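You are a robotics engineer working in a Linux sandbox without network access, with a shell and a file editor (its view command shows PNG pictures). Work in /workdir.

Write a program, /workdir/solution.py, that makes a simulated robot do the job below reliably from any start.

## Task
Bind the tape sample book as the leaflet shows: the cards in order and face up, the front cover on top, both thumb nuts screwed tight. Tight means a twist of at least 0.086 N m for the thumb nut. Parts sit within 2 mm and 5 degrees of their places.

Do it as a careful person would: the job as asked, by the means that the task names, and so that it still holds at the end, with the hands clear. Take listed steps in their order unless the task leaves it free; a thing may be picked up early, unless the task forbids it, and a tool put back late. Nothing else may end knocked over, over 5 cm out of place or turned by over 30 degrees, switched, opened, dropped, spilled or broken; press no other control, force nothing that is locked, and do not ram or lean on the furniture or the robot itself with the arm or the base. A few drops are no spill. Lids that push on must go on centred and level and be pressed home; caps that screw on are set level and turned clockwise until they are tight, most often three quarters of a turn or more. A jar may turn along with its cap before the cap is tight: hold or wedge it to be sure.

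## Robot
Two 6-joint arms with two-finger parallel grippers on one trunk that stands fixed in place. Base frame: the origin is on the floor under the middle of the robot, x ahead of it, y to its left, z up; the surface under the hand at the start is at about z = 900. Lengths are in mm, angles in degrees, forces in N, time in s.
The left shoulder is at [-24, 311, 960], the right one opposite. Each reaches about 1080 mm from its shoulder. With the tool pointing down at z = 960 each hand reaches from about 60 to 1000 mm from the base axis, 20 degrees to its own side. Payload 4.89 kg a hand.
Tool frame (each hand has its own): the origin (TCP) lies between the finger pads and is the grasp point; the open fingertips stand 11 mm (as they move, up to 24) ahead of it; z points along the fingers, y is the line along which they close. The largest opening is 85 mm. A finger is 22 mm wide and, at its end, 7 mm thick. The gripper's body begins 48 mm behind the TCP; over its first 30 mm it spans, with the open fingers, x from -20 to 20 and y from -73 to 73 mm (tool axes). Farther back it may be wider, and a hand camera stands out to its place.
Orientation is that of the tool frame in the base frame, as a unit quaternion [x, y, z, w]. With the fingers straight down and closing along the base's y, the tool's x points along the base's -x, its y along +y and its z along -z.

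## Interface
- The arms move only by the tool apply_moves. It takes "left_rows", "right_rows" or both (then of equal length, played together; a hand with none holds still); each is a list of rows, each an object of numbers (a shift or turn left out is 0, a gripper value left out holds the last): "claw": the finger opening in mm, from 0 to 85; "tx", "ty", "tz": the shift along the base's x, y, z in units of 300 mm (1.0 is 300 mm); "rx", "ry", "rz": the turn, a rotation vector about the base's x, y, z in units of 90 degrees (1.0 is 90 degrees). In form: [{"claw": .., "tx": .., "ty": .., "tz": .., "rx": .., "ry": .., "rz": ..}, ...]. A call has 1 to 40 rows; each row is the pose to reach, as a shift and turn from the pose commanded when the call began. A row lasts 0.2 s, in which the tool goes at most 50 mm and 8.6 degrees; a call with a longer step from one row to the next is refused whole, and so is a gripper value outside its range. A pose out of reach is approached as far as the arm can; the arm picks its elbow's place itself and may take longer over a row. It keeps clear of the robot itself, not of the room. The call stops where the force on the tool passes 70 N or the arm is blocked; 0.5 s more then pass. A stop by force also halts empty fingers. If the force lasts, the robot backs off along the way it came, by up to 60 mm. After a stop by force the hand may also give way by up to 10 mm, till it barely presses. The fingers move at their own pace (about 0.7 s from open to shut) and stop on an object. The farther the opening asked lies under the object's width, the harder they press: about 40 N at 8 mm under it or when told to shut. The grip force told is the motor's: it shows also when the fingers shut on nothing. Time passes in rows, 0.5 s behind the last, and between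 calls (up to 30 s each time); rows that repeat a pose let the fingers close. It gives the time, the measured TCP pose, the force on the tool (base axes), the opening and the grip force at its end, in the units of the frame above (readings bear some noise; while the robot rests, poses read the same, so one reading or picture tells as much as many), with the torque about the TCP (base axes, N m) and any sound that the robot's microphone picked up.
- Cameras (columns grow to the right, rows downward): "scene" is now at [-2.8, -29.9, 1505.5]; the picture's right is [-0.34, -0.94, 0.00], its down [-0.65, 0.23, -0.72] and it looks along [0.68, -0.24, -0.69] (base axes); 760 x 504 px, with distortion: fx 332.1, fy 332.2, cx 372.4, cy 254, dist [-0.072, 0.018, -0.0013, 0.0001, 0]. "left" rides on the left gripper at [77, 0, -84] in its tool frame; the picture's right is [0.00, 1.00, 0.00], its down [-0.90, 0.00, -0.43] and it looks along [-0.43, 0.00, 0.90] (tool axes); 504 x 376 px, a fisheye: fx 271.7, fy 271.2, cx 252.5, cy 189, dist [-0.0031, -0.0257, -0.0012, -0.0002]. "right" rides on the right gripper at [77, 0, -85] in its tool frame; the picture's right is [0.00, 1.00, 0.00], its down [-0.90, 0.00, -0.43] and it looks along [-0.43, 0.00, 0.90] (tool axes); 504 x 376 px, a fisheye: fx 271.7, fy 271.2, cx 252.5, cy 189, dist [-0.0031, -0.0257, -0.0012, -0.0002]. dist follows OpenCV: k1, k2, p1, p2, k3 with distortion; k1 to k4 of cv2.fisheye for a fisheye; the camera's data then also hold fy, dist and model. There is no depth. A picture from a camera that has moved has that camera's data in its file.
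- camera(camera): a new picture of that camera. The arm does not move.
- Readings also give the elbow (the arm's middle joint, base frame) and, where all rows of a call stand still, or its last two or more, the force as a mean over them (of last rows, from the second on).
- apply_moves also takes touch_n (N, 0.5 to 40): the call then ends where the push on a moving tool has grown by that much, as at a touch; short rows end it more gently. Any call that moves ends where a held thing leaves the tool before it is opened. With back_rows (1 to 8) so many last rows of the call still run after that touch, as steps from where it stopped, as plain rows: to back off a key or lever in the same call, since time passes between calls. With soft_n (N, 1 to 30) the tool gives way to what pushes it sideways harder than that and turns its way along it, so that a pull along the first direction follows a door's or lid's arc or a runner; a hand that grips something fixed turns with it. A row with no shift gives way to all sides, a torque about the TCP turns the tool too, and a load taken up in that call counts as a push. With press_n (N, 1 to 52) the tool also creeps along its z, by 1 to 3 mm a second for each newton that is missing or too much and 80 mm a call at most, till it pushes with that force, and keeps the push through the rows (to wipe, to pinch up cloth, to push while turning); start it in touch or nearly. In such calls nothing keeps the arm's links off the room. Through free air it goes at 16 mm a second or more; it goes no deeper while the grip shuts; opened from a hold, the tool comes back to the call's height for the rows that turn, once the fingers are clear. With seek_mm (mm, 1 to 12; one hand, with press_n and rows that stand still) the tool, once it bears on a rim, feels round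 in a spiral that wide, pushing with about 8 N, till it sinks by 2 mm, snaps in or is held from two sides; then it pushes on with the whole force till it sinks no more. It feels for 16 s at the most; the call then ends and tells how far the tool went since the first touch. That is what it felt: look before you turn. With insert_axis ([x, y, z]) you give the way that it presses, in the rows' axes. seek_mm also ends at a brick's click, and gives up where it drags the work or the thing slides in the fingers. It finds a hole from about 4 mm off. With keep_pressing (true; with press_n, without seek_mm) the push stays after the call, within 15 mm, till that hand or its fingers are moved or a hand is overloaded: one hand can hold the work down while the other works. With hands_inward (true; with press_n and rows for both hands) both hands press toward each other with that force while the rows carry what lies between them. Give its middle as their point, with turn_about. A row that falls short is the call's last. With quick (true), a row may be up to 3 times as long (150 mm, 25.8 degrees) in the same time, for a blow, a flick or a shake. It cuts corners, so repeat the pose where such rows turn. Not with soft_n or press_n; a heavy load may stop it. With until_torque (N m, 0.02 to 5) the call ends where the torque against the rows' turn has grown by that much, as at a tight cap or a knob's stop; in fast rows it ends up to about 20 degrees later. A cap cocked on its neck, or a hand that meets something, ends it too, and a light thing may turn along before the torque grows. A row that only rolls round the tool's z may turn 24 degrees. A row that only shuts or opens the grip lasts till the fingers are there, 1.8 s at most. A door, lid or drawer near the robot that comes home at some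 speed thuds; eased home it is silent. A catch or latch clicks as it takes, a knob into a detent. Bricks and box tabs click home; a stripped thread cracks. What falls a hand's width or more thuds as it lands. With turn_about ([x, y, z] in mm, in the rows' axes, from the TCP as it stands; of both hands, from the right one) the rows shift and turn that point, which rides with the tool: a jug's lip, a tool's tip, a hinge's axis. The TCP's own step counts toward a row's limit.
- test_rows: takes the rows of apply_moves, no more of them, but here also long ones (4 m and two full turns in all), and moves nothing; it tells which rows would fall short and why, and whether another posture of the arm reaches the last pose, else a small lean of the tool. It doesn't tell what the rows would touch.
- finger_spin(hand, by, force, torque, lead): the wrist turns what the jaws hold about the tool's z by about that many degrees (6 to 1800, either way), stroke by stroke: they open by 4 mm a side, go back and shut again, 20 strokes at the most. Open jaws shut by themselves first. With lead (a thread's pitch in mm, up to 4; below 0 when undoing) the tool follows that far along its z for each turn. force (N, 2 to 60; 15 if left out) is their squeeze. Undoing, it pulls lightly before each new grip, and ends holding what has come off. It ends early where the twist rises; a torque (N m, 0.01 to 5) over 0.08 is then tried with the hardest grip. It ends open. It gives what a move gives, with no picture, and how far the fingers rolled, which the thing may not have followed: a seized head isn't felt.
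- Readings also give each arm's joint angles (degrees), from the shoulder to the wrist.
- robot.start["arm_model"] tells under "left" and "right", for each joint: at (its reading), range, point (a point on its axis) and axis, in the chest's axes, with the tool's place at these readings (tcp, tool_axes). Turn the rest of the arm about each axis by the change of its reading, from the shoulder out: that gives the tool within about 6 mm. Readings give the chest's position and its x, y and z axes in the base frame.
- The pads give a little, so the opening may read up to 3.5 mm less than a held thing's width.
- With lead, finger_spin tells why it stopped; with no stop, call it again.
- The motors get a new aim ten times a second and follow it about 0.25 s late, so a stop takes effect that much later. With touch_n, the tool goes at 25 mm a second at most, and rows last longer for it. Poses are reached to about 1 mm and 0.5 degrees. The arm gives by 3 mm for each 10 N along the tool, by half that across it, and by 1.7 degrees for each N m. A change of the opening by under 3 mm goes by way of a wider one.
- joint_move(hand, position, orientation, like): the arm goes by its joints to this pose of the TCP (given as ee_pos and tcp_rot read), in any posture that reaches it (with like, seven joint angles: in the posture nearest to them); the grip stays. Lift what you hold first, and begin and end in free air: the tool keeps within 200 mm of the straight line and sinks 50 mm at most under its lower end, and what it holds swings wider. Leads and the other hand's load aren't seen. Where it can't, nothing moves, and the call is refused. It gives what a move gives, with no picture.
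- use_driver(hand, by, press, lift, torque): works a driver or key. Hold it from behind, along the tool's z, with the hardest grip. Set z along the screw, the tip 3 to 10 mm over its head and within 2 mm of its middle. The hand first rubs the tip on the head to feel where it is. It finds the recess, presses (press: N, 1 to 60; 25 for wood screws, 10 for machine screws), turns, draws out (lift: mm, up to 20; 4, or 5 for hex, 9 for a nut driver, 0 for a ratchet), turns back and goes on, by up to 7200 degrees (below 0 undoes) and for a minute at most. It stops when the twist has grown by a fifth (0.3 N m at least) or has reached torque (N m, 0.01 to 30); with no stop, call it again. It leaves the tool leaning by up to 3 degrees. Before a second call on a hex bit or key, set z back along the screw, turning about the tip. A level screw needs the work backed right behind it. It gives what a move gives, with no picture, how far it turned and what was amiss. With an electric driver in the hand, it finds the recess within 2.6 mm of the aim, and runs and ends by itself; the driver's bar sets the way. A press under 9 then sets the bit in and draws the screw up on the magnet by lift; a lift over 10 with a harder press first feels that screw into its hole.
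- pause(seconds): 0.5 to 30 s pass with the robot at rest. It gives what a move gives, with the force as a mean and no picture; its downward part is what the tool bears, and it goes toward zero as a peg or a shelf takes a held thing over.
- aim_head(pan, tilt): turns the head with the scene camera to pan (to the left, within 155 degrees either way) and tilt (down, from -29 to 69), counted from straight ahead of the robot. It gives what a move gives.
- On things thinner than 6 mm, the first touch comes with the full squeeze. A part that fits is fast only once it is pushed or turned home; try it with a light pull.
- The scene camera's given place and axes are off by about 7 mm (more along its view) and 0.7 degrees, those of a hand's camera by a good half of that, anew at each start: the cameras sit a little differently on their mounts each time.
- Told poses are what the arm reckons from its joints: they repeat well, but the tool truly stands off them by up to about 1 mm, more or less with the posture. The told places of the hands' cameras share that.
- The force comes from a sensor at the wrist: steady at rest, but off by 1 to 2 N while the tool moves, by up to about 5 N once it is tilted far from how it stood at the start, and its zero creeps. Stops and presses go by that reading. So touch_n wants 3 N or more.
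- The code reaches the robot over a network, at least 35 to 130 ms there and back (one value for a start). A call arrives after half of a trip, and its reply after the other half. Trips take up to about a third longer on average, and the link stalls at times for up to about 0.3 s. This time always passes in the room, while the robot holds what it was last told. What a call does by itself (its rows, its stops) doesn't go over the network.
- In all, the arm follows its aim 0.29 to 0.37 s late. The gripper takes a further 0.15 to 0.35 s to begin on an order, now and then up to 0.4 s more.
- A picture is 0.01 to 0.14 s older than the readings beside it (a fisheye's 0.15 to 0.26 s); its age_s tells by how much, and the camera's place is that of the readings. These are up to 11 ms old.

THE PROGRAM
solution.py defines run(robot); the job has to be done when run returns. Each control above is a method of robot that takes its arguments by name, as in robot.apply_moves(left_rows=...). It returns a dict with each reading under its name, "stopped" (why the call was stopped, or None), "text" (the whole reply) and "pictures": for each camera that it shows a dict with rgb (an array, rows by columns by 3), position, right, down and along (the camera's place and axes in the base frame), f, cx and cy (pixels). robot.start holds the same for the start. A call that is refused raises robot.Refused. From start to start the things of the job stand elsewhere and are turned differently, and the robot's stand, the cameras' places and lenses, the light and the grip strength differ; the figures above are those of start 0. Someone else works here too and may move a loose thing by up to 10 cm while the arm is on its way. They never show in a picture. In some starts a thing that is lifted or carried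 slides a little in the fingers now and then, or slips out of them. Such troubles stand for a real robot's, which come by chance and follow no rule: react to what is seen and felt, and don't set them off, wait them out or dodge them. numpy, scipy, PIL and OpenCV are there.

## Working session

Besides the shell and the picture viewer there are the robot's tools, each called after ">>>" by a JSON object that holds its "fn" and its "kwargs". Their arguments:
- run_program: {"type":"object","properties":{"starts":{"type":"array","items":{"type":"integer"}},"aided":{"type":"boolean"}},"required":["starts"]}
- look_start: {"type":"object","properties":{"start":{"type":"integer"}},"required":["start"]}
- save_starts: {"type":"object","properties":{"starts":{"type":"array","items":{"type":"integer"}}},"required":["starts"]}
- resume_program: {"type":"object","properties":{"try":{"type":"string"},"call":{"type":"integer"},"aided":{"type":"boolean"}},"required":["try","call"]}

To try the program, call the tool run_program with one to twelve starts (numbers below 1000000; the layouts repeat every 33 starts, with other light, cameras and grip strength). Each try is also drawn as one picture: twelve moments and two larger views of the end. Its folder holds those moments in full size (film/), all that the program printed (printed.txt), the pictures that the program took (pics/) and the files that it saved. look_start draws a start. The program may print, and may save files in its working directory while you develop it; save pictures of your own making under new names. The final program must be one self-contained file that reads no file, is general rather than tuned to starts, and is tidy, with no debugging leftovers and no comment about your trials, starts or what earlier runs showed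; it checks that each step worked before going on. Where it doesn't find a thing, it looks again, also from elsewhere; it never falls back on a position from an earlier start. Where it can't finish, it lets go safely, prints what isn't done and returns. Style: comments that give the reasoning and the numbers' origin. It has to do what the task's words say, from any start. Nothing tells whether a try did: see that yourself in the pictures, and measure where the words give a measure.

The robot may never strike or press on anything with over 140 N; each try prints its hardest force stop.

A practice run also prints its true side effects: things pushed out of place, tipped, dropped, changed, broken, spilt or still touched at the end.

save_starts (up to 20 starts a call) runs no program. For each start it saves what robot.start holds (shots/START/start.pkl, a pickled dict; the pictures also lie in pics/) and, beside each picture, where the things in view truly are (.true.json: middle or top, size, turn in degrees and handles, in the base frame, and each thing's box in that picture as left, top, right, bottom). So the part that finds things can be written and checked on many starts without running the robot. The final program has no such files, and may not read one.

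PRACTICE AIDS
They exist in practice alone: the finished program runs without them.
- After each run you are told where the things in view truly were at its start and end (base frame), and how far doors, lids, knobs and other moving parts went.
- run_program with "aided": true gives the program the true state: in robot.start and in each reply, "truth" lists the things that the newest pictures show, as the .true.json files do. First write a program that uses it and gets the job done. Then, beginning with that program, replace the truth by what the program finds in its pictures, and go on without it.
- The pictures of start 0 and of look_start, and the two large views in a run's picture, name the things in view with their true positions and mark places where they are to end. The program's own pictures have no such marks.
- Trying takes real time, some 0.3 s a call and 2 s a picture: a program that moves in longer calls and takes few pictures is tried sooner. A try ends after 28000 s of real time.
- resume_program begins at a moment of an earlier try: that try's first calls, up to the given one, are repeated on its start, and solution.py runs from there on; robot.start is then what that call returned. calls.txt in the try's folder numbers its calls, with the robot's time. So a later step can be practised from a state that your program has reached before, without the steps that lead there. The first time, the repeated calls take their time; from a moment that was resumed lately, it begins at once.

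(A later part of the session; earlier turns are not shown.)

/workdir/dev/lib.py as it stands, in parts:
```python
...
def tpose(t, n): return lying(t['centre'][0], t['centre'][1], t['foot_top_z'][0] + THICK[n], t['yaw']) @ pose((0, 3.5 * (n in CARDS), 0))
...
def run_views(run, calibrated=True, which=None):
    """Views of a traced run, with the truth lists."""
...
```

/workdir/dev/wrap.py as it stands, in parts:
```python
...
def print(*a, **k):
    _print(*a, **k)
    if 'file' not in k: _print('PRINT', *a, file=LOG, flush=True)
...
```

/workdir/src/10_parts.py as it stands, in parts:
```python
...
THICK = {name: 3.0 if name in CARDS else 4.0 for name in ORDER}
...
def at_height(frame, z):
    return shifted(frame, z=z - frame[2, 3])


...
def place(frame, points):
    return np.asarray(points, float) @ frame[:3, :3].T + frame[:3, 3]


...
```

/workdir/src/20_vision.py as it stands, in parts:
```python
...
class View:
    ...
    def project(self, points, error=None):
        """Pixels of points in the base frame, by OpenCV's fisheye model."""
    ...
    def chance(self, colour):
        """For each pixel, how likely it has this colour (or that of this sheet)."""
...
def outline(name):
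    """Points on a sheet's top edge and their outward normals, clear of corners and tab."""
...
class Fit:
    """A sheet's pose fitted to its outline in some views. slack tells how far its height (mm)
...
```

```bash
cd /workdir; ls runs/011_start0 runs/012_start0 runs/013_start0 | head -30; for r in 011 012 013 014; do echo == $r; cut -c1-210 runs/${r}_start0/log.txt 2>/dev/null | grep -v "^ *$" | head -60; done
```

```text
runs/011_start0:
D.pkl
calls.txt
film
film.png
log.txt
pics
printed.txt
solution.py

runs/012_start0:
D.pkl
calls.txt
film
film.png
log.txt
pics
printed.txt
solution.py

runs/013_start0:
D.pkl
calls.txt
film
film.png
log.txt
pics
printed.txt
solution.py
== 011
start t251 [689.9, -286.9, 961.1] tip 936.6 F [0.4, -0.2, 0.6] Mz 0.0 w 17.3 23.0 j6 -0.2 row 12 (right hand): the force on the tool changed by as mu 
shut t252 [689.9, -286.9, 961.1] tip 936.7 F [0.3, -0.2, -0.1] Mz -0.02 w 17.3 39.8 j6 -0.2  
push t253 [689.9, -286.9, 961.1] tip 936.7 F [-0.1, -0.2, 2.3] Mz 0.0 w 17.3 39.7 j6 -0.2  
push t255 [689.9, -286.8, 961.0] tip 936.6 F [-0.6, -0.5, 4.5] Mz 0.0 w 17.3 40.2 j6 -0.2  
push t256 [690.0, -286.8, 961.0] tip 936.6 F [-0.4, -0.8, 6.8] Mz 0.01 w 17.3 40.1 j6 -0.2  
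push t257 [690.1, -286.8, 961.0] tip 936.6 F [-1.0, -0.5, 8.5] Mz 0.0 w 17.3 39.9 j6 -0.2  
push t258 [690.2, -286.8, 960.9] tip 936.5 F [-1.5, -1.0, 10.9] Mz 0.02 w 17.3 39.6 j6 -0.2  
push t260 [690.4, -286.7, 960.9] tip 936.5 F [-2.0, -1.1, 12.7] Mz 0.01 w 17.3 39.3 j6 -0.2  
push t261 [690.4, -286.6, 960.9] tip 936.4 F [0.0, -1.8, 14.8] Mz 0.01 w 17.3 40.2 j6 -0.2  
push t262 [690.4, -286.5, 960.8] tip 936.3 F [0.1, -1.7, 16.9] Mz 0.01 w 17.3 40.4 j6 -0.2  
push t264 [690.6, -286.7, 960.9] tip 936.4 F [-0.7, -1.9, 19.0] Mz 0.02 w 17.3 39.8 j6 -0.1  
push t265 [690.7, -286.5, 960.8] tip 936.3 F [-1.0, -1.5, 20.5] Mz 0.02 w 17.3 39.8 j6 -0.1  
push t266 [690.7, -286.6, 960.7] tip 936.2 F [-0.1, 0.2, 22.6] Mz 0.0 w 17.3 39.8 j6 -0.2  
push t267 [690.8, -286.5, 960.5] tip 936.0 F [-0.9, -1.7, 22.7] Mz 0.0 w 17.3 40.2 j6 -0.1  
    pushed [('back ', [641.0, -269.0, 918.0], 180.0, 0), ('thumb', [691.0, -286.0, 939.0], 150.0, 0)]
 regrip t275 [690.1, -286.3, 958.8] tip 934.3 F [0.2, 0.7, -0.7] Mz 0.01 w 17.6 39.9 j6 -165.2  
stroke 330 t282 [689.6, -286.2, 957.8] tip 933.3 F [-3.0, 0.2, 6.4] Mz 0.0 w 17.6 40.4 j6 165.0  
    s [('back ', [641.0, -268.0, 918.0], 180.0, 0), ('thumb', [691.0, -286.0, 939.0], 179.0, 0)]
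 regrip t290 [690.1, -286.5, 959.9] tip 935.5 F [0.6, 0.1, 0.3] Mz -0.03 w 17.3 39.8 j6 -164.9  
stroke 659 t298 [689.3, -286.8, 959.0] tip 934.6 F [-0.6, 0.2, 6.1] Mz 0.01 w 17.3 39.9 j6 164.8  
    s [('back ', [640.0, -268.0, 918.0], 179.0, 0), ('thumb', [690.0, -286.0, 938.0], -150.0, 0)]
 regrip t306 [690.0, -286.6, 959.2] tip 934.8 F [0.0, -0.4, 0.1] Mz -0.01 w 17.6 40.1 j6 -164.7  
stroke 989 t313 [690.3, -286.7, 958.5] tip 934.1 F [-1.4, -0.4, 8.2] Mz 0.0 w 17.6 40.1 j6 164.8  
    s [('back ', [640.0, -268.0, 918.0], 179.0, 0), ('thumb', [690.0, -286.0, 937.0], -120.0, 0)]
 regrip t321 [689.8, -286.7, 959.2] tip 934.7 F [0.1, 0.2, -0.4] Mz 0.0 w 17.3 39.8 j6 -165.1  
stroke 1319 t329 [689.6, -286.6, 958.0] tip 933.6 F [-1.3, -0.3, 5.7] Mz -0.01 w 17.3 39.6 j6 165.0  
    s [('back ', [640.0, -268.0, 918.0], 179.0, 0), ('thumb', [690.0, -286.0, 936.0], -90.0, 0)]
 regrip t337 [689.8, -286.1, 958.2] tip 933.8 F [0.0, 0.1, -0.1] Mz -0.03 w 17.6 39.8 j6 -164.9  
stroke 1649 t344 [689.8, -286.8, 957.3] tip 932.8 F [-0.7, 0.2, 6.5] Mz -0.01 w 17.3 39.9 j6 164.6  
    s [('back ', [640.0, -268.0, 918.0], 179.0, 0), ('thumb', [690.0, -286.0, 936.0], -59.0, 0)]
 regrip t353 [689.6, -286.8, 957.8] tip 933.3 F [-0.1, -0.2, -0.3] Mz -0.02 w 17.6 39.5 j6 -165.1  
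stroke 1979 t360 [689.6, -286.8, 957.0] tip 932.5 F [-1.0, -0.6, 6.0] Mz -0.01 w 17.6 39.7 j6 164.9  
    s [('back ', [640.0, -268.0, 918.0], 179.0, 0), ('thumb', [690.0, -286.0, 935.0], -29.0, 0)]
 regrip t368 [689.7, -286.4, 957.0] tip 932.6 F [-0.1, 0.1, -0.5] Mz -0.01 w 17.3 39.1 j6 -164.6  
stroke 2173 t374 [690.6, -287.3, 956.6] tip 932.1 F [-0.2, 0.1, 0.9] Mz -0.09 w 17.3 39.5 j6 29.5 row 20 (right hand): the torque grew by the amount asked; t 
    s [('back ', [640.0, -269.0, 918.0], 180.0, 0), ('thumb', [690.0, -287.0, 935.0], 137.0, 0)]
more t375 [690.5, -287.3, 956.6] tip 932.1 F [-1.2, 0.6, 8.6] Mz 0.04 w 17.3 39.6 j6 33.0  
more t377 [690.5, -287.3, 956.6] tip 932.0 F [-1.0, -0.1, 8.9] Mz 0.03 w 17.3 39.6 j6 36.9  
more t378 [690.5, -287.4, 956.6] tip 932.1 F [-1.9, 0.0, 8.1] Mz 0.13 w 17.3 40.0 j6 40.9  
    m [('back ', [640.0, -269.0, 918.0], 180.0, 0), ('thumb', [690.0, -287.0, 935.0], 126.0, 0)]
more t380 [690.4, -287.4, 956.6] tip 932.1 F [-0.9, -0.1, 6.4] Mz 0.06 w 17.3 40.2 j6 44.9  
more t381 [690.5, -287.2, 956.5] tip 931.9 F [-1.1, 0.3, 8.6] Mz 0.07 w 17.3 39.8 j6 49.0  
more t383 [690.8, -286.8, 956.5] tip 932.0 F [-1.2, 0.7, 8.8] Mz 0.06 w 17.3 39.1 j6 52.8  
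    m [('back ', [641.0, -267.0, 918.0], 178.0, 0), ('thumb', [690.0, -286.0, 935.0], 116.0, 0)]
more t384 [690.8, -286.9, 956.4] tip 931.9 F [0.2, 1.9, 7.1] Mz 0.08 w 17.3 40.0 j6 56.8  
more t386 [691.1, -287.0, 956.4] tip 931.9 F [-0.3, 1.7, 8.0] Mz 0.08 w 17.3 39.6 j6 60.7  
more t387 [691.7, -286.5, 956.1] tip 931.6 F [-0.1, 1.6, 8.3] Mz 0.07 w 17.3 39.6 j6 64.8  
    m [('back ', [644.0, -261.0, 918.0], 171.0, 0), ('thumb', [691.0, -286.0, 935.0], 105.0, 0)]
more t389 [691.5, -286.4, 956.1] tip 931.7 F [-0.2, 1.9, 7.7] Mz 0.06 w 17.3 39.6 j6 69.1  
more t390 [691.8, -286.5, 956.1] tip 931.6 F [0.5, 2.1, 7.8] Mz 0.07 w 17.3 40.1 j6 72.9  
more t392 [691.4, -286.6, 956.0] tip 931.6 F [-1.2, 1.7, 8.1] Mz 0.08 w 17.3 39.8 j6 76.9  
    m [('back ', [648.0, -255.0, 918.0], 163.0, 0), ('thumb', [691.0, -286.0, 935.0], 95.0, 0)]
more t393 [691.8, -286.7, 955.9] tip 931.5 F [2.4, 0.9, 7.2] Mz 0.11 w 17.3 39.9 j6 80.9  
more t395 [691.5, -286.6, 955.9] tip 931.5 F [-0.7, 1.7, 7.9] Mz 0.07 w 17.3 39.9 j6 85.1  
more t396 [691.0, -287.2, 955.8] tip 931.3 F [2.6, -0.1, 8.5] Mz 0.09 w 17.3 39.8 j6 88.7  
    m [('back ', [654.0, -249.0, 918.0], 154.0, 0), ('thumb', [691.0, -286.0, 935.0], 84.0, 0)]
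joint angles: [-0.1, 23.4, 0.0, 89.5, 113.2, 90.1, 88.7]
right_elbow: [229.3, -413.0, 1350.0]
right joints allow a turn about the tool's z of: [80.0, -260.0]
chest position: [-0.2, 0.1, 960.0]
== 012
free twist -0.010
press 2 twist 0.023 t419 [691.1, -286.9, 954.7] tip 930.3 F [0.0, 0.3, 2.8] Mz 0.01 w 17.3 39.7 j6 -160.1  
press 2 twist 0.045 t427 [690.6, -287.7, 954.7] tip 930.3 F [-0.5, 0.6, 2.7] Mz 0.03 w 17.3 39.8 j6 -155.2  
press 2 twist 0.027 t434 [690.8, -287.5, 954.7] tip 930.3 F [-0.4, -0.3, 2.5] Mz 0.01 w 17.3 39.6 j6 -150.1  
    m [('back ', [664.0, -242.0, 918.0], 140.0, 0), ('thumb', [691.0, -287.0, 935.0], 69.0, 0)]
press 8 twist 0.012 t443 [691.1, -287.4, 954.5] tip 930.1 F [2.4, -0.8, 5.9] Mz 0.01 w 17.3 39.6 j6 -145.2  
press 8 twist 0.027 t451 [691.3, -287.1, 954.3] tip 929.8 F [-0.4, 0.0, 6.5] Mz 0.01 w 17.3 39.6 j6 -140.1  
press 8 twist 0.042 t459 [691.3, -287.2, 954.2] tip 929.7 F [1.6, -1.5, 6.5] Mz 0.03 w 17.6 39.9 j6 -135.3  
    m [('back ', [670.0, -238.0, 918.0], 132.0, 0), ('thumb', [691.0, -287.0, 935.0], 61.0, 0)]
press 14 twist 0.030 t468 [691.6, -287.1, 953.9] tip 929.3 F [1.5, 1.7, 13.7] Mz 0.01 w 17.6 40.0 j6 -130.3  
press 14 twist 0.017 t475 [691.4, -286.8, 953.2] tip 928.6 F [1.5, 1.8, 13.1] Mz 0.01 w 17.6 39.8 j6 -125.3  
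press 14 twist 0.128 t483 [691.6, -287.0, 952.9] tip 928.3 F [2.2, 0.8, 14.1] Mz 0.11 w 17.3 40.0 j6 -120.5  
    m [('back ', [672.0, -238.0, 918.0], 131.0, 0), ('thumb', [692.0, -287.0, 935.0], 59.0, 0)]
press 18 twist 0.272 t492 [692.3, -286.7, 952.9] tip 928.3 F [-0.1, 0.3, 18.3] Mz 0.25 w 17.3 40.1 j6 -115.7  
press 18 twist 0.298 t500 [692.8, -286.5, 952.8] tip 928.2 F [2.6, 1.1, 18.2] Mz 0.24 w 17.3 39.1 j6 -110.7  
press 18 twist 0.275 t507 [692.8, -286.5, 952.8] tip 928.2 F [5.0, 2.8, 16.8] Mz 0.26 w 17.3 40.2 j6 -105.7  
    m [('back ', [683.0, -234.0, 918.0], 120.0, 0), ('thumb', [693.0, -286.0, 935.0], 48.0, 0)]
free twist -0.043
swing t520 [690.8, -287.1, 952.8] tip 928.4 F [-0.1, -0.4, 1.5] Mz -0.04 w 17.6 40.0 j6 -164.9 row 2 (right hand): the torque grew by the amount asked; th 
    m [('back ', [683.0, -236.0, 918.0], 121.0, 0), ('thumb', [694.0, -288.0, 935.0], 49.0, 0)]
more twist 0.137 t525 [691.7, -286.6, 952.8] tip 928.3 F [2.1, -0.1, 6.0] Mz 0.12 w 17.6 39.9 j6 -159.0  
more twist 0.120 t530 [691.3, -287.3, 952.9] tip 928.4 F [0.4, -1.6, 4.7] Mz 0.11 w 17.6 39.8 j6 -153.1  
    m [('back ', [695.0, -236.0, 918.0], 109.0, 0), ('thumb', [695.0, -289.0, 935.0], 37.0, 0)]
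more twist 0.097 t534 [691.6, -286.9, 952.9] tip 928.4 F [0.4, 1.6, 5.9] Mz 0.1 w 17.6 39.9 j6 -147.2  
more twist -0.017 t539 [691.8, -287.3, 952.9] tip 928.4 F [1.5, -0.9, 6.2] Mz -0.02 w 17.6 39.5 j6 -140.9  
    m [('back ', [706.0, -238.0, 918.0], 97.0, 0), ('thumb', [695.0, -289.0, 935.0], 25.0, 0)]
more twist 0.070 t543 [691.1, -287.1, 952.9] tip 928.4 F [1.1, 1.0, 3.8] Mz 0.06 w 17.6 40.2 j6 -134.9  
more twist -0.003 t548 [691.4, -287.0, 952.9] tip 928.4 F [2.5, 1.3, 6.5] Mz 0.01 w 17.6 39.6 j6 -129.0  
    m [('back ', [715.0, -241.0, 918.0], 86.0, 0), ('thumb', [694.0, -290.0, 935.0], 13.0, 0)]
more twist 0.047 t552 [691.4, -287.4, 952.9] tip 928.4 F [1.4, -1.1, 4.6] Mz 0.04 w 17.6 40.0 j6 -123.2  
more twist 0.137 t557 [691.2, -287.3, 952.8] tip 928.4 F [1.3, -0.3, 6.3] Mz 0.13 w 17.6 39.6 j6 -117.3  
    m [('back ', [723.0, -247.0, 918.0], 74.0, 0), ('thumb', [693.0, -290.0, 935.0], 2.0, 0)]
more twist 0.063 t561 [691.3, -287.4, 952.9] tip 928.4 F [1.2, -0.7, 4.0] Mz 0.06 w 17.6 40.0 j6 -111.1  
more twist 0.140 t566 [691.2, -287.2, 952.8] tip 928.4 F [0.0, -0.4, 3.8] Mz 0.14 w 17.6 40.0 j6 -105.2  
    m [('back ', [731.0, -254.0, 918.0], 62.0, 0), ('thumb', [692.0, -291.0, 935.0], -10.0, 0)]
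more twist 0.187 t570 [691.4, -287.5, 952.8] tip 928.2 F [1.4, -0.9, 6.7] Mz 0.18 w 17.6 39.7 j6 -99.3  
more twist 0.153 t575 [691.4, -287.5, 952.9] tip 928.3 F [1.8, -0.5, 6.5] Mz 0.16 w 17.6 39.9 j6 -93.3  
    m [('back ', [737.0, -263.0, 918.0], 50.0, 0), ('thumb', [692.0, -291.0, 935.0], -22.0, 0)]
    end [('back ', [738.0, -263.0, 918.0], 51.0, 0), ('thumb', [693.0, -291.0, 935.0], -21.0, 0)]
== 013
start t360 [689.7, -286.6, 957.0] tip 932.5 F [-1.0, -0.6, 6.0] Mz -0.01 w 17.6 39.4 j6 164.9  
open t367 [689.4, -286.6, 954.6] tip 930.7 F [-0.2, -0.2, -0.2] Mz -0.01 w 28.4 0.1 j6 0.3  
left [514.5, -49.8, 1054.5] [ 515.   -49.2 1055. ] [-1.3, 1.0, -0.8] [22.3, 11.8, 0.0, 100.4, 126.9, 58.0, -63.7] None
left [594.9, -248.4, 995.7] [ 595.  -249.2  995. ] [-0.8, 0.4, -0.2] [34.5, 40.5, 0.0, 68.4, 130.9, 61.8, -49.9] None
left [595.5, -249.2, 960.8] [ 595.  -249.2  961. ] [-1.2, 0.9, -0.9] [34.5, 42.5, 0.0, 70.2, 134.3, 61.7, -49.8] None
left [595.4, -249.1, 954.7] [ 595.  -249.2  948. ] [-2.2, 0.7, 12.1] [34.5, 42.8, 0.0, 70.6, 135.2, 61.7, -50.4] None
    held [('back ', [640.0, -268.0, 918.0], 179.0, 0), ('thumb', [690.0, -286.0, 935.0], -30.0, 0)]
spin t389 [688.9, -286.6, 954.9] tip 930.7 F [0.1, -0.7, -0.3] Mz 0.02 w 26.5 0.1 j6 19.8 t the wrist rose to the torque asked for 
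, tilt: [-19.8, 43.6]
fingers rolled: 20.0
strokes: 2
stopped: the twist at the wrist rose to the torque asked for [2.7, 2.7, 11.7]
    spin [('back ', [641.0, -268.0, 918.0], 178.0, 0), ('thumb', [691.0, -287.0, 935.0], -50.0, 0)]
spin t401 [688.6, -287.0, 955.0] tip 930.6 F [0.3, -1.9, -0.3] Mz 0.08 w 26.5 0.0 j6 20.5 t the wrist rose to the torque asked for 
, tilt: [-19.8, 43.6]
fingers rolled: 1.0
strokes: 2
stopped: the twist at the wrist rose to the torque asked for [1.2, 3.4, 11.1]
    spin [('back ', [641.0, -269.0, 918.0], 177.0, 0), ('thumb', [690.0, -288.0, 935.0], -52.0, 0)]
more twist 0.720 t407 [687.8, -288.8, 955.1] tip 930.2 F [-1.1, -5.6, 0.0] Mz 0.71 w 17.6 39.6 j6 23.9  
more twist 1.187 t411 [687.6, -289.8, 955.1] tip 930.0 F [-2.8, -10.6, 0.3] Mz 1.17 w 17.6 39.6 j6 27.6  
    m [('back ', [641.0, -269.0, 918.0], 176.0, 0), ('thumb', [690.0, -290.0, 935.0], -60.0, 0)]
more twist 1.750 t416 [687.4, -291.1, 955.0] tip 929.7 F [-8.0, -15.7, 0.4] Mz 1.74 w 17.6 39.2 j6 31.4  
more twist 2.163 t420 [687.0, -292.4, 954.9] tip 929.5 F [-9.7, -20.5, -0.5] Mz 2.15 w 17.6 40.1 j6 35.5  
    m [('back ', [642.0, -270.0, 918.0], 173.0, 0), ('thumb', [690.0, -292.0, 935.0], -68.0, 0)]
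more twist -0.060 t424 [688.3, -287.5, 955.2] tip 930.6 F [-2.1, -0.2, -0.1] Mz -0.07 w 17.3 39.5 j6 45.8  
more twist -0.037 t429 [688.4, -287.3, 955.2] tip 930.6 F [0.8, -0.9, -0.4] Mz -0.04 w 17.3 40.1 j6 51.0  
    m [('back ', [641.0, -268.0, 918.0], 176.0, 0), ('thumb', [690.0, -288.0, 935.0], -82.0, 0)]
more twist -0.003 t433 [688.5, -287.2, 955.2] tip 930.5 F [1.1, -0.7, -0.2] Mz 0.0 w 17.3 39.9 j6 55.7  
more twist 0.000 t437 [688.6, -287.2, 955.2] tip 930.5 F [1.5, -1.1, -0.2] Mz 0.0 w 17.3 39.5 j6 60.7  
    m [('back ', [641.0, -268.0, 918.0], 176.0, 0), ('thumb', [690.0, -288.0, 935.0], -92.0, 0)]
left [593.6, -250.8, 988.9] [ 595.  -249.2  995. ] [-0.9, 0.5, -0.9] [34.7, 41.1, 0.0, 68.0, 130.4, 62.0, -49.5] None
    end [('back ', [641.0, -268.0, 918.0], 176.0, 0), ('thumb', [689.0, -288.0, 935.0], -92.0, 0)]
== 014
open t367 [689.4, -286.8, 956.0] tip 932.1 F [-0.3, -0.2, -0.3] Mz -0.01 w 28.4 0.0 j6 -39.9  
left [514.7, -50.0, 1054.9] [ 515.  -50. 1055.] [-1.6, 0.8, -0.7] [22.3, 11.8, 0.0, 100.4, 127.1, 58.0, -63.4] None
left [595.0, -249.5, 984.9] [ 595.  -249.2  985. ] [-1.1, 1.0, -0.2] [34.5, 41.2, 0.0, 68.6, 131.4, 61.9, -50.0] None
left [595.2, -248.8, 961.1] [ 595.  -249.2  961. ] [-1.4, 0.6, -0.7] [34.5, 42.4, 0.0, 70.3, 134.3, 61.8, -50.0] None
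left [595.0, -248.8, 954.6] [ 595.  -249.2  948. ] [-2.3, 0.5, 10.6] [34.4, 42.7, 0.0, 71.0, 135.7, 61.7, -49.9] None
spin t390 [690.5, -287.3, 956.5] tip 932.3 F [-0.6, -1.4, -0.7] Mz 0.09 w 26.5 0.1 j6 21.3 t the wrist rose to the torque asked for 
      61.0 3 the twist at the wrist rose to the torque asked for [0.9, 4.7, 11.0]
    spin [('back ', [641.0, -269.0, 918.0], 178.0, 0), ('thumb', [690.0, -288.0, 935.0], -92.0, 0)]
left [592.8, -251.0, 978.3] [ 595.  -249.2  985. ] [-1.0, 1.0, -0.9] [34.7, 41.7, 0.0, 68.6, 131.3, 61.9, -50.2] None
    released [('back ', [641.0, -269.0, 918.0], 178.0, 0), ('thumb', [690.0, -288.0, 935.0], -92.0, 0)]
left [616.9, -268.4, 985.0] [ 617.  -269.2  985. ] [-4.0, 3.3, -1.1] [34.7, 45.3, 0.0, 61.6, 129.0, 61.5, -50.0] None
left [617.4, -269.1, 976.2] [ 617.  -269.2  961. ] [-9.6, 6.8, 23.7] [34.9, 45.4, 0.0, 63.5, 132.8, 62.6, -49.3] None
left [614.7, -268.2, 972.8] [ 617.  -269.2  951. ] [-21.5, 13.1, 58.7] [35.1, 45.2, 0.0, 64.7, 134.5, 63.0, -49.5] None
spin t417 [704.8, -320.3, 950.5] tip 923.2 F [-0.5, -0.8, -0.8] Mz 0.06 w 46.4 0.1 j6 35.0 t the wrist rose to the torque asked for 
      0.0 2 the twist at the wrist rose to the torque asked for [2.3, 6.6, 29.0]
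    spin [('back ', [658.0, -286.0, 918.0], 168.0, 0), ('thumb', [703.0, -313.0, 935.0], -105.0, 0)]
```

```bash
cd /workdir; for s in 23 5; do n=$(grep -n "STEP tighten 0" runs/026_start$s/log.txt | cut -d: -f1); sed -n "$n,\$p" runs/026_start$s/log.txt | grep -B1 "finge spin" | grep -v "^--" | awk '{t=substr($2,2); if ($4=="finge") {print $1, t-p, $0} p=t}' | sed -E 's/ t[0-9]+ R finge spin<tighten<_p//; s/the twist at the wrist //' | cut -c1-200 | head -22; done; grep -h "finge spin" runs/026_*/log.txt | grep -o "STOP[^[]*" | sort | uniq -c
```

```text
431 9 431 [712.2, -325.3, 957.1] F [-0.4, 0.3, 0.0] Mz 0.01 w 26.4 j -3.5 26.6  [('fingers rolled', 120.0), ('strokes', 2)]
433 8 433 [711.3, -325.4, 956.0] F [0.0, 0.5, 0.1] Mz 0.02 w 26.4 j -3.5 26.4  [('fingers rolled', 120.0), ('strokes', 2)]
435 19 435 [712.5, -325.6, 955.8] F [0.2, 0.3, -0.4] Mz 0.03 w 27.6 j -3.4 36.5  [('fingers rolled', 120.0), ('strokes', 3)]
437 10 437 [712.5, -325.8, 956.0] F [-0.4, 0.1, 0.7] Mz 0.02 w 26.7 j -3.4 26.6  [('fingers rolled', 120.0), ('strokes', 2)]
439 11 439 [711.3, -325.5, 956.9] F [-0.1, -0.1, 0.4] Mz 0.01 w 26.7 j -3.5 26.5  [('fingers rolled', 120.0), ('strokes', 2)]
441 10 441 [711.5, -325.7, 956.3] F [-0.1, 0.6, 0.4] Mz 0.02 w 26.7 j -3.4 26.6  [('fingers rolled', 120.0), ('strokes', 2)]
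443 19 443 [712.0, -325.5, 956.0] F [0.0, 0.1, 0.4] Mz 0.02 w 26.7 j -3.4 31.7  [('fingers rolled', 120.0), ('strokes', 3)]
445 12 445 [712.4, -326.7, 956.9] F [0.0, -0.1, 0.4] Mz 0.01 w 26.7 j -3.5 26.5  [('fingers rolled', 120.0), ('strokes', 2)]
477 20 477 [711.9, -327.3, 957.4] F [-0.5, -0.2, 0.0] Mz 0.01 w 26.7 j -3.8 33.4  [('fingers rolled', 120.0), ('strokes', 3)]
479 20 479 [712.6, -327.8, 956.6] F [0.1, -0.2, -0.1] Mz 0.01 w 26.7 j -3.7 34.1  [('fingers rolled', 120.0), ('strokes', 3)]
481 17 481 [711.6, -326.7, 957.1] F [0.2, 0.1, 0.3] Mz 0.01 w 26.7 j -3.4 -25.0 STOP rose to the torque asked for [('fingers rolled', 47.0), ('strokes', 2)]
513 8 513 [620.1, -368.7, 957.7] F [0.5, -0.2, -0.3] Mz 0.01 w 27.6 j -8.6 21.3  [('fingers rolled', 120.0), ('strokes', 2)]
515 9 515 [620.2, -368.7, 956.0] F [0.9, -0.4, 0.4] Mz 0.02 w 26.7 j -8.5 21.3  [('fingers rolled', 120.0), ('strokes', 2)]
517 17 517 [620.8, -369.1, 956.7] F [0.9, -0.9, 0.2] Mz 0.01 w 26.4 j -8.6 8.0 STOP rose to the torque asked for [('fingers rolled', 80.0), ('strokes', 3)]
549 19 549 [619.7, -368.1, 957.1] F [-0.2, -1.0, -0.2] Mz 0.01 w 26.4 j -8.6 -1.0  [('fingers rolled', 120.0), ('strokes', 3)]
551 10 551 [621.1, -368.9, 956.5] F [1.0, -0.7, 0.2] Mz 0.02 w 27.3 j -8.4 21.3  [('fingers rolled', 120.0), ('strokes', 2)]
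553 20 553 [620.3, -367.6, 956.3] F [0.2, -0.7, 0.0] Mz 0.02 w 27.6 j -8.3 -14.6  [('fingers rolled', 120.0), ('strokes', 3)]
555 19 555 [620.8, -367.5, 956.2] F [1.0, -0.9, -0.4] Mz 0.02 w 26.7 j -8.2 -57.7 STOP rose to the torque asked for [('fingers rolled', 79.0), ('strokes', 2)]
283 9 283 [675.2, -426.4, 956.9] F [-0.1, -0.1, -1.0] Mz -0.02 w 26.5 j -13.2 17.1  [('fingers rolled', 120.0), ('strokes', 2)]
285 8 285 [674.1, -426.7, 956.5] F [0.1, 0.3, -0.5] Mz -0.03 w 26.5 j -13.2 16.5  [('fingers rolled', 120.0), ('strokes', 2)]
287 9 287 [674.8, -426.7, 955.6] F [0.0, -0.3, -0.6] Mz -0.03 w 26.8 j -13.2 16.7  [('fingers rolled', 120.0), ('strokes', 2)]
289 13 289 [673.3, -426.3, 956.5] F [0.7, 0.1, -1.2] Mz -0.02 w 26.5 j -13.2 -76.8 STOP rose to the torque asked for [('fingers rolled', 8.0), ('strokes', 2)]
322 14 322 [672.6, -427.0, 958.0] F [0.2, -0.5, -1.2] Mz -0.03 w 26.5 j -13.3 -97.2 STOP rose to the torque asked for [('fingers rolled', 31.0), ('strokes', 2)]
355 14 355 [672.7, -428.3, 957.1] F [0.7, -0.5, -0.9] Mz -0.02 w 26.5 j -13.3 -76.4 STOP rose to the torque asked for [('fingers rolled', 28.0), ('strokes', 2)]
388 16 388 [672.2, -429.1, 958.2] F [0.6, -0.4, -0.8] Mz -0.04 w 26.5 j -13.4 -76.0 STOP rose to the torque asked for [('fingers rolled', 56.0), ('strokes', 2)]
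421 16 421 [671.3, -430.5, 957.2] F [0.8, -0.4, -0.6] Mz -0.02 w 26.5 j -13.7 -74.4 STOP rose to the torque asked for [('fingers rolled', 56.0), ('strokes', 2)]
454 15 454 [670.3, -433.1, 958.3] F [0.3, 0.5, -0.7] Mz -0.03 w 26.5 j -13.8 -70.2 STOP rose to the torque asked for [('fingers rolled', 29.0), ('strokes', 2)]
487 10 487 [671.2, -433.9, 958.0] F [0.1, -0.2, -1.2] Mz -0.02 w 26.5 j -14.0 15.8  [('fingers rolled', 120.0), ('strokes', 2)]
489 15 489 [669.4, -432.5, 956.9] F [0.6, -0.1, -0.9] Mz -0.02 w 27.5 j -13.9 -90.7 STOP rose to the torque asked for [('fingers rolled', 35.0), ('strokes', 2)]
522 16 522 [668.5, -433.8, 956.9] F [0.1, -0.1, -0.3] Mz -0.02 w 26.5 j -14.1 -91.2 STOP rose to the torque asked for [('fingers rolled', 36.0), ('strokes', 2)]
555 16 555 [668.1, -436.1, 957.2] F [0.7, 0.1, -1.2] Mz -0.02 w 27.2 j -14.3 -85.8 STOP rose to the torque asked for [('fingers rolled', 56.0), ('strokes', 2)]
588 19 588 [670.4, -438.3, 957.7] F [1.0, -0.4, -1.1] Mz -0.03 w 26.5 j -14.5 -21.8  [('fingers rolled', 120.0), ('strokes', 3)]
590 18 590 [666.9, -439.2, 956.7] F [0.8, 0.0, -0.8] Mz -0.03 w 27.5 j -14.5 -65.0 STOP rose to the torque asked for [('fingers rolled', 74.0), ('strokes', 2)]
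623 18 623 [667.0, -440.1, 958.0] F [0.8, -0.2, -0.6] Mz -0.03 w 26.5 j -14.7 -64.4 STOP rose to the torque asked for [('fingers rolled', 73.0), ('strokes', 2)]
656 20 656 [666.8, -441.2, 957.4] F [1.1, 0.2, -0.3] Mz -0.04 w 26.5 j -14.6 -21.6  [('fingers rolled', 120.0), ('strokes', 3)]
658 11 658 [667.1, -444.5, 955.5] F [1.4, 0.8, -0.1] Mz -0.02 w 27.2 j -15.1 14.7  [('fingers rolled', 120.0), ('strokes', 2)]
660 17 660 [664.8, -440.9, 957.6] F [1.3, 0.0, -0.8] Mz -0.03 w 27.2 j -14.8 -81.6 STOP rose to the torque asked for [('fingers rolled', 53.0), ('strokes', 2)]
693 19 693 [665.3, -444.0, 957.9] F [0.8, 0.5, -0.6] Mz -0.04 w 26.5 j -15.2 -62.0 STOP rose to the torque asked for [('fingers rolled', 74.0), ('strokes', 2)]
738 8 738 [578.6, -438.9, 956.9] F [0.8, 0.1, -0.6] Mz -0.02 w 26.5 j -17.1 12.5  [('fingers rolled', 120.0), ('strokes', 2)]
740 8 740 [577.9, -438.1, 956.2] F [1.3, 0.3, -0.4] Mz -0.04 w 26.5 j -16.9 13.4  [('fingers rolled', 120.0), ('strokes', 2)]
     44 STOP the twist at the wrist rose to the torque asked for 
```

```bash
cd /workdir; grep -c -i -E "sound|heard" runs/026_*/log.txt | tr '\n' ' '; grep -h -o -i -E "\('[a-z ]*(sound|heard)[^)]*\)" runs/026_*/log.txt | sort | uniq -c; n=$(grep -n "STEP bind yellow" runs/026_start29/log.txt | cut -d: -f1); sed -n "$n,$((n+62))p" runs/026_start29/log.txt | cut -c1-175
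```

```text
runs/026_start1/log.txt:0 runs/026_start12/log.txt:0 runs/026_start23/log.txt:0 runs/026_start24/log.txt:0 runs/026_start25/log.txt:0 runs/026_start29/log.txt:0 runs/026_start3/log.txt:0 runs/026_start30/log.txt:0 runs/026_start32/log.txt:0 runs/026_start5/log.txt:0 runs/026_start7/log.txt:0 runs/026_start8/log.txt:0 STEP bind yellow
92 t144 R apply move<travel<drag<make_room [621.3, -393.7, 979.3] F [0.2, -0.1, -0.2] Mz 0.0 w 84.8 j -11.1 154.8  
93 t149 R apply travel<drag<make_room<choose_grip [450.4, -434.0, 981.6] F [0.3, -0.4, -0.1] Mz -0.02 w 0.0 j -15.2 60.2  
94 t154 R apply travel<drag<make_room<choose_grip [320.1, -433.5, 956.9] F [0.4, -0.3, 0.2] Mz -0.03 w 0.0 j -15.0 -16.0  
95 t157 R apply lower<drag<make_room<choose_grip [320.2, -433.4, 940.6] F [0.3, -0.6, 0.9] Mz -0.01 w 0.0 j -15.0 -16.0 STOP stopped in row 14 (right hand): the force on the t
96 t159 R apply lower<drag<make_room<choose_grip [320.2, -433.3, 940.6] F [1.1, -0.6, 1.1] Mz -0.05 w 0.0 j -15.0 -16.0 STOP stopped in row 4 (right hand): the force on the to
97 t163 R apply rub<drag<make_room<choose_grip [332.5, -377.7, 939.9] F [-2.3, -5.1, 10.6] Mz -0.06 w 0.0 j -1.6 -1.6  
98 t166 R apply rub<drag<make_room<choose_grip [338.0, -347.3, 939.5] F [-1.8, -5.6, 11.9] Mz -0.01 w 0.0 j 4.4 4.7  
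99 t167 R pause rest<rub<drag<make_room [338.0, -347.1, 939.5] F [-1.4, -5.0, 11.8] Mz -0.02 w 0.0 j 4.4 4.7  
100 t169 R apply move<rise<drag<make_room [338.1, -346.1, 977.1] F [0.4, -0.4, -0.6] Mz -0.05 w 0.0 j 4.3 4.6  
101 t170 R apply move<travel<look_from<close_look [338.4, -346.0, 980.0] F [0.4, -0.1, -0.5] Mz -0.04 w 0.0 j 4.3 4.6  
102 t172 R apply travel<look_from<close_look<sight [337.5, -355.9, 963.0] F [0.1, 0.0, 0.1] Mz 0.02 w 84.8 j -15.1 -3.6  
103 camera look<look_from<close_look<sight 41
      TRUE yellow swatch card [310.0, -511.0, 915.0] 169.0 0
      TRUE blue swatch card [361.0, -252.0, 915.0] 169.0 0
      TRUE pink swatch card [336.0, -376.0, 915.0] 169.0 0
      TRUE card rest [335.0, -383.0, 907.0] 169.0 0
      Fit close_look pink [ 340.25 -354.34  919.49] yaw 170.05 tilt 2.56 share 0.18 [10, 10, 4, 0]
      Fit settled pink [ 335.66 -380.12  916.15] yaw 168.80 tilt 0.38 share 0.99 [22, 22, 35, 39]
104 t174 R apply move<travel<look_from<<genexpr> [337.9, -355.6, 965.3] F [0.2, 0.1, -0.2] Mz 0.0 w 84.8 j -15.1 -3.6  
105 t177 R apply travel<look_from<<genexpr><survey [369.4, -300.1, 1130.0] F [0.0, -0.2, -0.5] Mz 0.0 w 84.8 j -2.6 -2.7  
106 camera look<look_from<<genexpr><survey 42
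107 t179 R apply travel<look_from<<genexpr><survey [519.5, -300.3, 1129.7] F [-0.6, -0.2, 0.3] Mz 0.01 w 84.8 j -1.8 -1.8  
108 camera look<look_from<<genexpr><survey 43
109 t181 R apply travel<look_from<<genexpr><survey [679.8, -300.4, 1130.2] F [-0.3, 0.0, 0.0] Mz 0.0 w 84.8 j -1.3 -1.3  
110 camera look<look_from<<genexpr><survey 44
111 camera look<look_from<<genexpr><survey 45
112 t183 R apply travel<look_from<<genexpr><survey [840.0, -299.9, 1129.8] F [-0.4, 0.6, 0.4] Mz -0.02 w 84.8 j -1.1 -1.1  
113 camera look<look_from<<genexpr><survey 46
114 camera look<look_from<<genexpr><survey 47
115 camera look<look_from<<genexpr><survey 48
116 t191 R apply travel<drag<make_room<choose_grip [529.5, -400.5, 1054.9] F [0.4, -0.4, -0.6] Mz -0.07 w 0.0 j 2.9 3.3  
117 t194 R apply travel<drag<make_room<choose_grip [309.2, -501.8, 953.7] F [0.4, -0.5, -0.2] Mz -0.04 w 0.0 j -18.8 -22.7  
118 t197 R apply lower<drag<make_room<choose_grip [309.5, -502.0, 939.2] F [1.3, -0.4, 0.8] Mz -0.08 w 0.0 j -18.8 -22.7 STOP stopped in row 13 (right hand): the force on the 
119 t198 R apply lower<drag<make_room<choose_grip [309.5, -502.0, 939.2] F [1.1, -0.8, 0.7] Mz -0.1 w 0.0 j -18.8 -22.7 STOP stopped in row 3 (right hand): the force on the to
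120 t203 R apply rub<drag<make_room<choose_grip [342.4, -458.3, 937.7] F [-3.6, -6.9, 17.1] Mz -0.08 w 0.0 j -6.4 -7.9  
121 t204 R apply rub<drag<make_room<choose_grip [348.1, -444.7, 937.6] F [-4.8, -7.6, 19.4] Mz -0.05 w 0.0 j -3.9 -4.7  
122 t206 R pause rest<rub<drag<make_room [348.3, -444.2, 937.6] F [-4.2, -5.9, 19.3] Mz -0.05 w 0.0 j -3.9 -4.7  
123 t207 R apply move<rise<drag<make_room [348.0, -443.1, 971.9] F [0.4, -0.6, -0.9] Mz -0.07 w 0.0 j -4.2 -5.1  
124 t209 R apply move<travel<look_from<close_look [348.1, -443.1, 979.5] F [0.4, -0.5, -1.0] Mz -0.06 w 0.0 j -4.2 -5.1  
125 t213 R apply travel<look_from<close_look<sight [371.2, -458.0, 964.0] F [0.5, -0.4, -0.3] Mz 0.02 w 85.2 j -28.0 -16.1  
126 camera look<look_from<close_look<sight 49
      TRUE yellow swatch card [345.0, -458.0, 915.0] 169.0 0
      TRUE blue swatch card [368.0, -243.0, 915.0] 169.0 0
      TRUE pink swatch card [344.0, -367.0, 915.0] 169.0 0
      TRUE card rest [343.0, -374.0, 907.0] 169.0 0
      Fit close_look yellow [ 344.48 -462.08  915.84] yaw 169.06 tilt 0.26 share 1.00 [22, 22, 47, 39]
      Fit settled yellow [ 344.47 -462.08  915.82] yaw 169.06 tilt 0.21 share 1.00 [22, 22, 47, 39]
127 t214 R apply move<travel<look_from<close_look [371.3, -458.0, 968.9] F [0.1, -0.5, -0.7] Mz -0.01 w 85.2 j -28.0 -16.1  
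128 t219 R apply travel<look_from<close_look<sight [617.8, -394.5, 978.1] F [0.3, 0.4, 0.4] Mz -0.01 w 85.2 j -14.4 70.8  
129 t223 R apply travel<look_from<close_look<sight [618.2, -394.2, 962.6] F [-0.4, 1.5, 0.9] Mz -0.13 w 85.2 j -18.9 151.6  
130 camera look<look_from<close_look<sight 50
131 camera look<look_from<close_look<sight 51
132 camera look<look_from<close_look<sight 52
      Fit close_look orange [ 621.36 -393.35  909.94] yaw 13.70 tilt 1.15 share 0.97 [22, 1, 43, 40]
      Fit settled orange [ 621.39 -393.36  910.08] yaw 13.71 tilt 0.73 share 0.98 [22, 2, 43, 40]
133 t225 R apply move<travel<look_from<close_look [618.1, -394.0, 970.4] F [-0.4, 1.5, 0.4] Mz -0.14 w 85.2 j -18.9 151.6  
134 t230 R apply travel<look_from<close_look<sight [618.1, -393.7, 975.2] F [0.3, -0.4, -0.5] Mz 0.02 w 85.2 j -12.3 30.0  
135 t234 R apply travel<look_from<close_look<sight [347.1, -462.3, 966.0] F [0.4, -0.6, -1.0] Mz -0.01 w 85.2 j -27.7 -14.3  
136 camera look<look_from<close_look<sight 53
      Fit close_look yellow [ 343.98 -461.95  916.03] yaw 169.07 tilt 0.32 share 1.00 [22, 0, 47, 39]
      Fit settled yellow [ 343.99 -461.93  916.09] yaw 169.07 tilt 0.25 share 1.00 [22, 0, 47, 39]
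137 t235 R apply move<travel<close_on<fetch [347.4, -462.4, 947.0] F [0.1, -0.6, -0.7] Mz 0.02 w 68.4 j -27.7 -14.3  
```

```bash
cd /workdir; for n in $(grep -n "isn't in the hand" runs/026_start23/log.txt | cut -d: -f1); do sed -n "$((n-12)),$((n+6))p" runs/026_start23/log.txt | cut -c1-165; echo ...; done
```

```text
      Fit close_look red [ 438.73 -213.05  917.04] yaw 178.54 tilt 0.38 share 0.95 [15, 22, 47, 39]
      Fit settled red [ 438.73 -213.04  917.03] yaw 178.54 tilt 0.30 share 0.95 [15, 22, 47, 39]
25 t50 R apply move<travel<close_on<fetch [438.8, -213.0, 944.5] F [-0.3, -0.2, 1.2] Mz 0.01 w 68.1 j 10.6 12.2  
26 t52 R apply lower<close_on<fetch<bind [438.8, -212.8, 928.2] F [-0.2, 0.3, 1.1] Mz 0.02 w 68.1 j 10.6 12.2  
27 t54 R apply set_claw<close_on<fetch<bind [438.8, -212.7, 928.2] F [-0.1, 0.0, 1.7] Mz 0.03 w 51.9 j 10.6 12.2  
28 t56 R apply move<travel<carry<thread [439.0, -212.5, 962.6] F [0.0, -0.1, 0.1] Mz 0.0 w 51.9 j 10.6 12.2  
29 t61 R apply travel<carry<thread<fetch [656.7, -332.3, 963.7] F [-0.5, 0.2, 0.2] Mz 0.02 w 51.9 j -4.5 -61.8  
30 t62 R apply travel<carry<thread<fetch [656.7, -332.3, 963.7] F [-0.1, 0.2, 0.1] Mz 0.02 w 51.9 j -4.5 -61.7  
31 camera look<look_at_held<thread<fetch 9
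      TRUE red swatch card [653.0, -331.0, 951.0] -123.0 0
      Fit <genexpr> red [ 656.33 -332.72  952.55] yaw -122.70 tilt 0.43 share 0.45 [0, 22, 17, 4]
      Fit <genexpr> red [ 660.49 -324.19  955.81] yaw -124.77 tilt 6.52 share 0.51 [1, 22, 20, 4]
PRINT Trouble: the red sheet isn't in the hand as it should be
32 t64 R pause rest<let_go<_p [656.7, -332.3, 963.7] F [-0.5, 0.5, 0.1] Mz 0.02 w 51.9 j -4.5 -61.7  
33 t65 R apply move<travel<put_down<let_go [656.8, -332.3, 965.7] F [-0.6, -0.6, 0.2] Mz 0.01 w 51.9 j -4.5 -61.7  
34 t70 R apply travel<put_down<let_go<_p [449.8, -213.1, 965.5] F [0.6, -0.2, 0.9] Mz 0.01 w 51.9 j 10.4 11.4  
35 t71 R apply travel<put_down<let_go<_p [437.4, -213.4, 943.7] F [-0.1, -0.1, 1.3] Mz 0.02 w 51.9 j 10.5 11.9  
36 t74 R apply lower<put_down<let_go<_p [437.7, -213.3, 928.0] F [0.5, 0.0, 1.4] Mz 0.02 w 51.9 j 10.5 12.0 STOP stopped in row 11 (right hand): the force on the too
37 t75 R apply lower<put_down<let_go<_p [437.6, -213.3, 928.0] F [-0.5, 0.6, 1.5] Mz 0.02 w 51.9 j 10.5 12.0 STOP stopped in row 3 (right hand): the force on the too
...
      Fit close_look front [ 865.33 -217.61  918.5 ] yaw 168.04 tilt 0.38 share 0.95 [22, 22, 47, 40]
      Fit settled front [ 865.34 -217.61  918.49] yaw 168.05 tilt 0.31 share 0.96 [22, 22, 47, 41]
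195 t333 R apply move<travel<close_on<fetch [865.6, -217.4, 945.9] F [0.0, -0.7, 0.8] Mz 0.01 w 68.1 j 4.9 16.7  
196 t335 R apply lower<close_on<fetch<bind [865.5, -217.6, 930.3] F [-0.3, -0.3, 1.1] Mz 0.02 w 68.1 j 4.9 16.7  
197 t338 R apply set_claw<close_on<fetch<bind [865.4, -217.7, 930.5] F [-0.3, 0.3, 0.8] Mz 0.03 w 51.9 j 4.7 16.5  
198 t340 R apply move<travel<carry<thread [865.1, -217.8, 962.9] F [0.1, 0.1, -0.4] Mz 0.0 w 51.9 j 4.8 16.6  
199 t344 R apply travel<carry<thread<fetch [657.8, -332.8, 965.0] F [-0.3, -0.1, 0.3] Mz 0.01 w 51.9 j -4.6 -59.2  
200 t346 R apply travel<carry<thread<fetch [657.8, -332.6, 965.7] F [0.0, -0.7, 0.1] Mz 0.0 w 51.9 j -4.8 -62.8  
201 camera look<look_at_held<thread<fetch 55
      TRUE front cover [657.0, -333.0, 952.0] -122.0 1
      Fit <genexpr> front [ 657.58 -332.4   953.65] yaw -122.09 tilt 0.89 share 0.49 [2, 22, 15, 9]
      Fit <genexpr> front [ 657.56 -332.4   953.66] yaw -122.10 tilt 0.87 share 0.51 [2, 22, 15, 11]
PRINT Trouble: the front sheet isn't in the hand as it should be
202 t347 R pause rest<let_go<_p [657.8, -332.5, 965.6] F [0.0, -0.3, 0.2] Mz 0.01 w 51.9 j -4.7 -62.8  
203 t352 R apply travel<put_down<let_go<_p [763.7, -218.2, 965.7] F [-0.7, -0.5, 0.4] Mz 0.01 w 51.9 j 5.4 17.5  
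204 t354 R apply travel<put_down<let_go<_p [865.1, -218.2, 945.3] F [-0.2, 0.2, 1.1] Mz 0.02 w 51.9 j 4.8 16.8  
205 t357 R apply lower<put_down<let_go<_p [865.3, -218.4, 930.3] F [-0.9, 0.0, 1.2] Mz 0.01 w 51.9 j 4.8 16.8 STOP stopped in row 11 (right hand): the force on the t
206 t358 R apply lower<put_down<let_go<_p [865.3, -218.4, 930.3] F [-0.6, 0.1, 1.3] Mz 0.02 w 51.9 j 4.8 16.8 STOP stopped in row 4 (right hand): the force on the to
207 t360 R apply set_claw<let_go<_p [865.3, -218.5, 930.3] F [-0.8, 0.1, 1.0] Mz 0.01 w 66.0 j 4.8 16.8  
...
219 t384 R apply set_claw<close_on<fetch<bind [865.5, -218.3, 930.3] F [-0.4, 0.1, 0.9] Mz 0.01 w 51.9 j 4.8 16.8  
220 t385 R apply move<travel<carry<thread [865.3, -218.0, 962.7] F [-0.3, 0.6, -0.3] Mz 0.0 w 51.9 j 4.8 16.8  
221 t390 R apply travel<carry<thread<fetch [656.9, -332.5, 964.9] F [-0.6, -0.1, 0.5] Mz 0.02 w 51.9 j -4.6 -58.9  
222 t391 R apply travel<carry<thread<fetch [656.9, -332.5, 964.8] F [-0.4, 0.1, 0.5] Mz 0.01 w 51.9 j -4.6 -62.7  
223 camera look<look_at_held<thread<fetch 59
      TRUE front cover [657.0, -332.0, 951.0] -122.0 0
      Fit <genexpr> front [ 656.59 -332.41  952.85] yaw -122.16 tilt 0.63 share 0.55 [3, 22, 16, 13]
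224 t393 R apply move<thread<fetch<bind [657.9, -332.7, 957.0] F [-0.3, 0.2, 0.8] Mz 0.02 w 51.9 j -4.3 -62.4  
225 camera look<look_at_held<thread<fetch 60
      TRUE front cover [657.0, -333.0, 943.0] -122.0 1
      Fit <genexpr> front [ 657.85 -332.74  945.85] yaw -121.95 tilt 0.91 share 0.54 [2, 22, 17, 12]
      Fit <genexpr> front [ 657.44 -332.63  946.8 ] yaw -122.35 tilt 1.53 share 0.51 [1, 22, 16, 11]
PRINT Trouble: the front sheet isn't in the hand as it should be
226 t394 R pause rest<let_go<_p [657.9, -332.7, 957.0] F [-0.3, -0.2, 0.5] Mz 0.02 w 51.9 j -4.3 -62.4  
227 t396 R apply move<travel<put_down<let_go [658.0, -332.7, 966.3] F [-0.2, 0.0, 0.0] Mz 0.01 w 51.9 j -4.3 -62.4  
228 t400 R apply travel<put_down<let_go<_p [764.6, -217.5, 966.0] F [-0.7, 0.1, 0.2] Mz 0.02 w 51.9 j 5.5 17.2  
229 t402 R apply travel<put_down<let_go<_p [865.6, -218.3, 945.3] F [-0.4, -0.1, 0.2] Mz 0.02 w 51.9 j 4.8 17.0  
230 t405 R apply lower<put_down<let_go<_p [866.2, -218.3, 930.2] F [-0.5, -0.4, 1.7] Mz 0.03 w 51.9 j 4.8 17.0 STOP stopped in row 11 (right hand): the force on the 
231 t407 R apply lower<put_down<let_go<_p [865.4, -218.1, 929.9] F [-0.6, 0.1, 2.0] Mz 0.01 w 51.9 j 4.8 17.0 STOP stopped in row 4 (right hand): the force on the to
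...
```

```bash
cd /workdir; cat > /tmp/h.py <<'E'
exec(open('/workdir/dev/lib.py').read())
L,o=run_views('026_start23'); ims=[]
for i,n in ((9,'red'),(55,'front')):
    v=L[i]; t=[t for t in v.truth if t['name'].startswith(n)][0]; f=tpose(t,n); f=at_height(f,t['centre'][2]+THICK[n]/2)
    fit=Fit([v],n,f,slack=(3,3),reach=7); im=cv2.resize(v.rgb,None,fx=1.5,fy=1.5,interpolation=cv2.INTER_CUBIC)
    ch=cv2.resize((np.dstack([v.chance(n)*v.free]*3)*255).astype(np.uint8),None,fx=1.5,fy=1.5)
    for p in v.project(place(fit.frame,outline(n)[0])): cv2.circle(ch,tuple(((p+.5)*1.5).astype(int)),1,(255,0,0),-1)
    for p in fit.edges[0].pixels: cv2.circle(ch,tuple(((p+.5)*1.5).astype(int)),1,(0,255,0),-1)
    print(fit.share,fit.sides,v.blown,o.wood); ims.append(np.hstack([im,ch]))
Image.fromarray(np.vstack(ims)).save('/tmp/o.png')
E
python3 /tmp/h.py
```

```text
0.4583333333333333 [0, 22, 17, 5] 0.0 [ 0.2  -0.43]
0.47959183673469385 [2, 22, 14, 9] 0.0 [ 0.2  -0.43]
```

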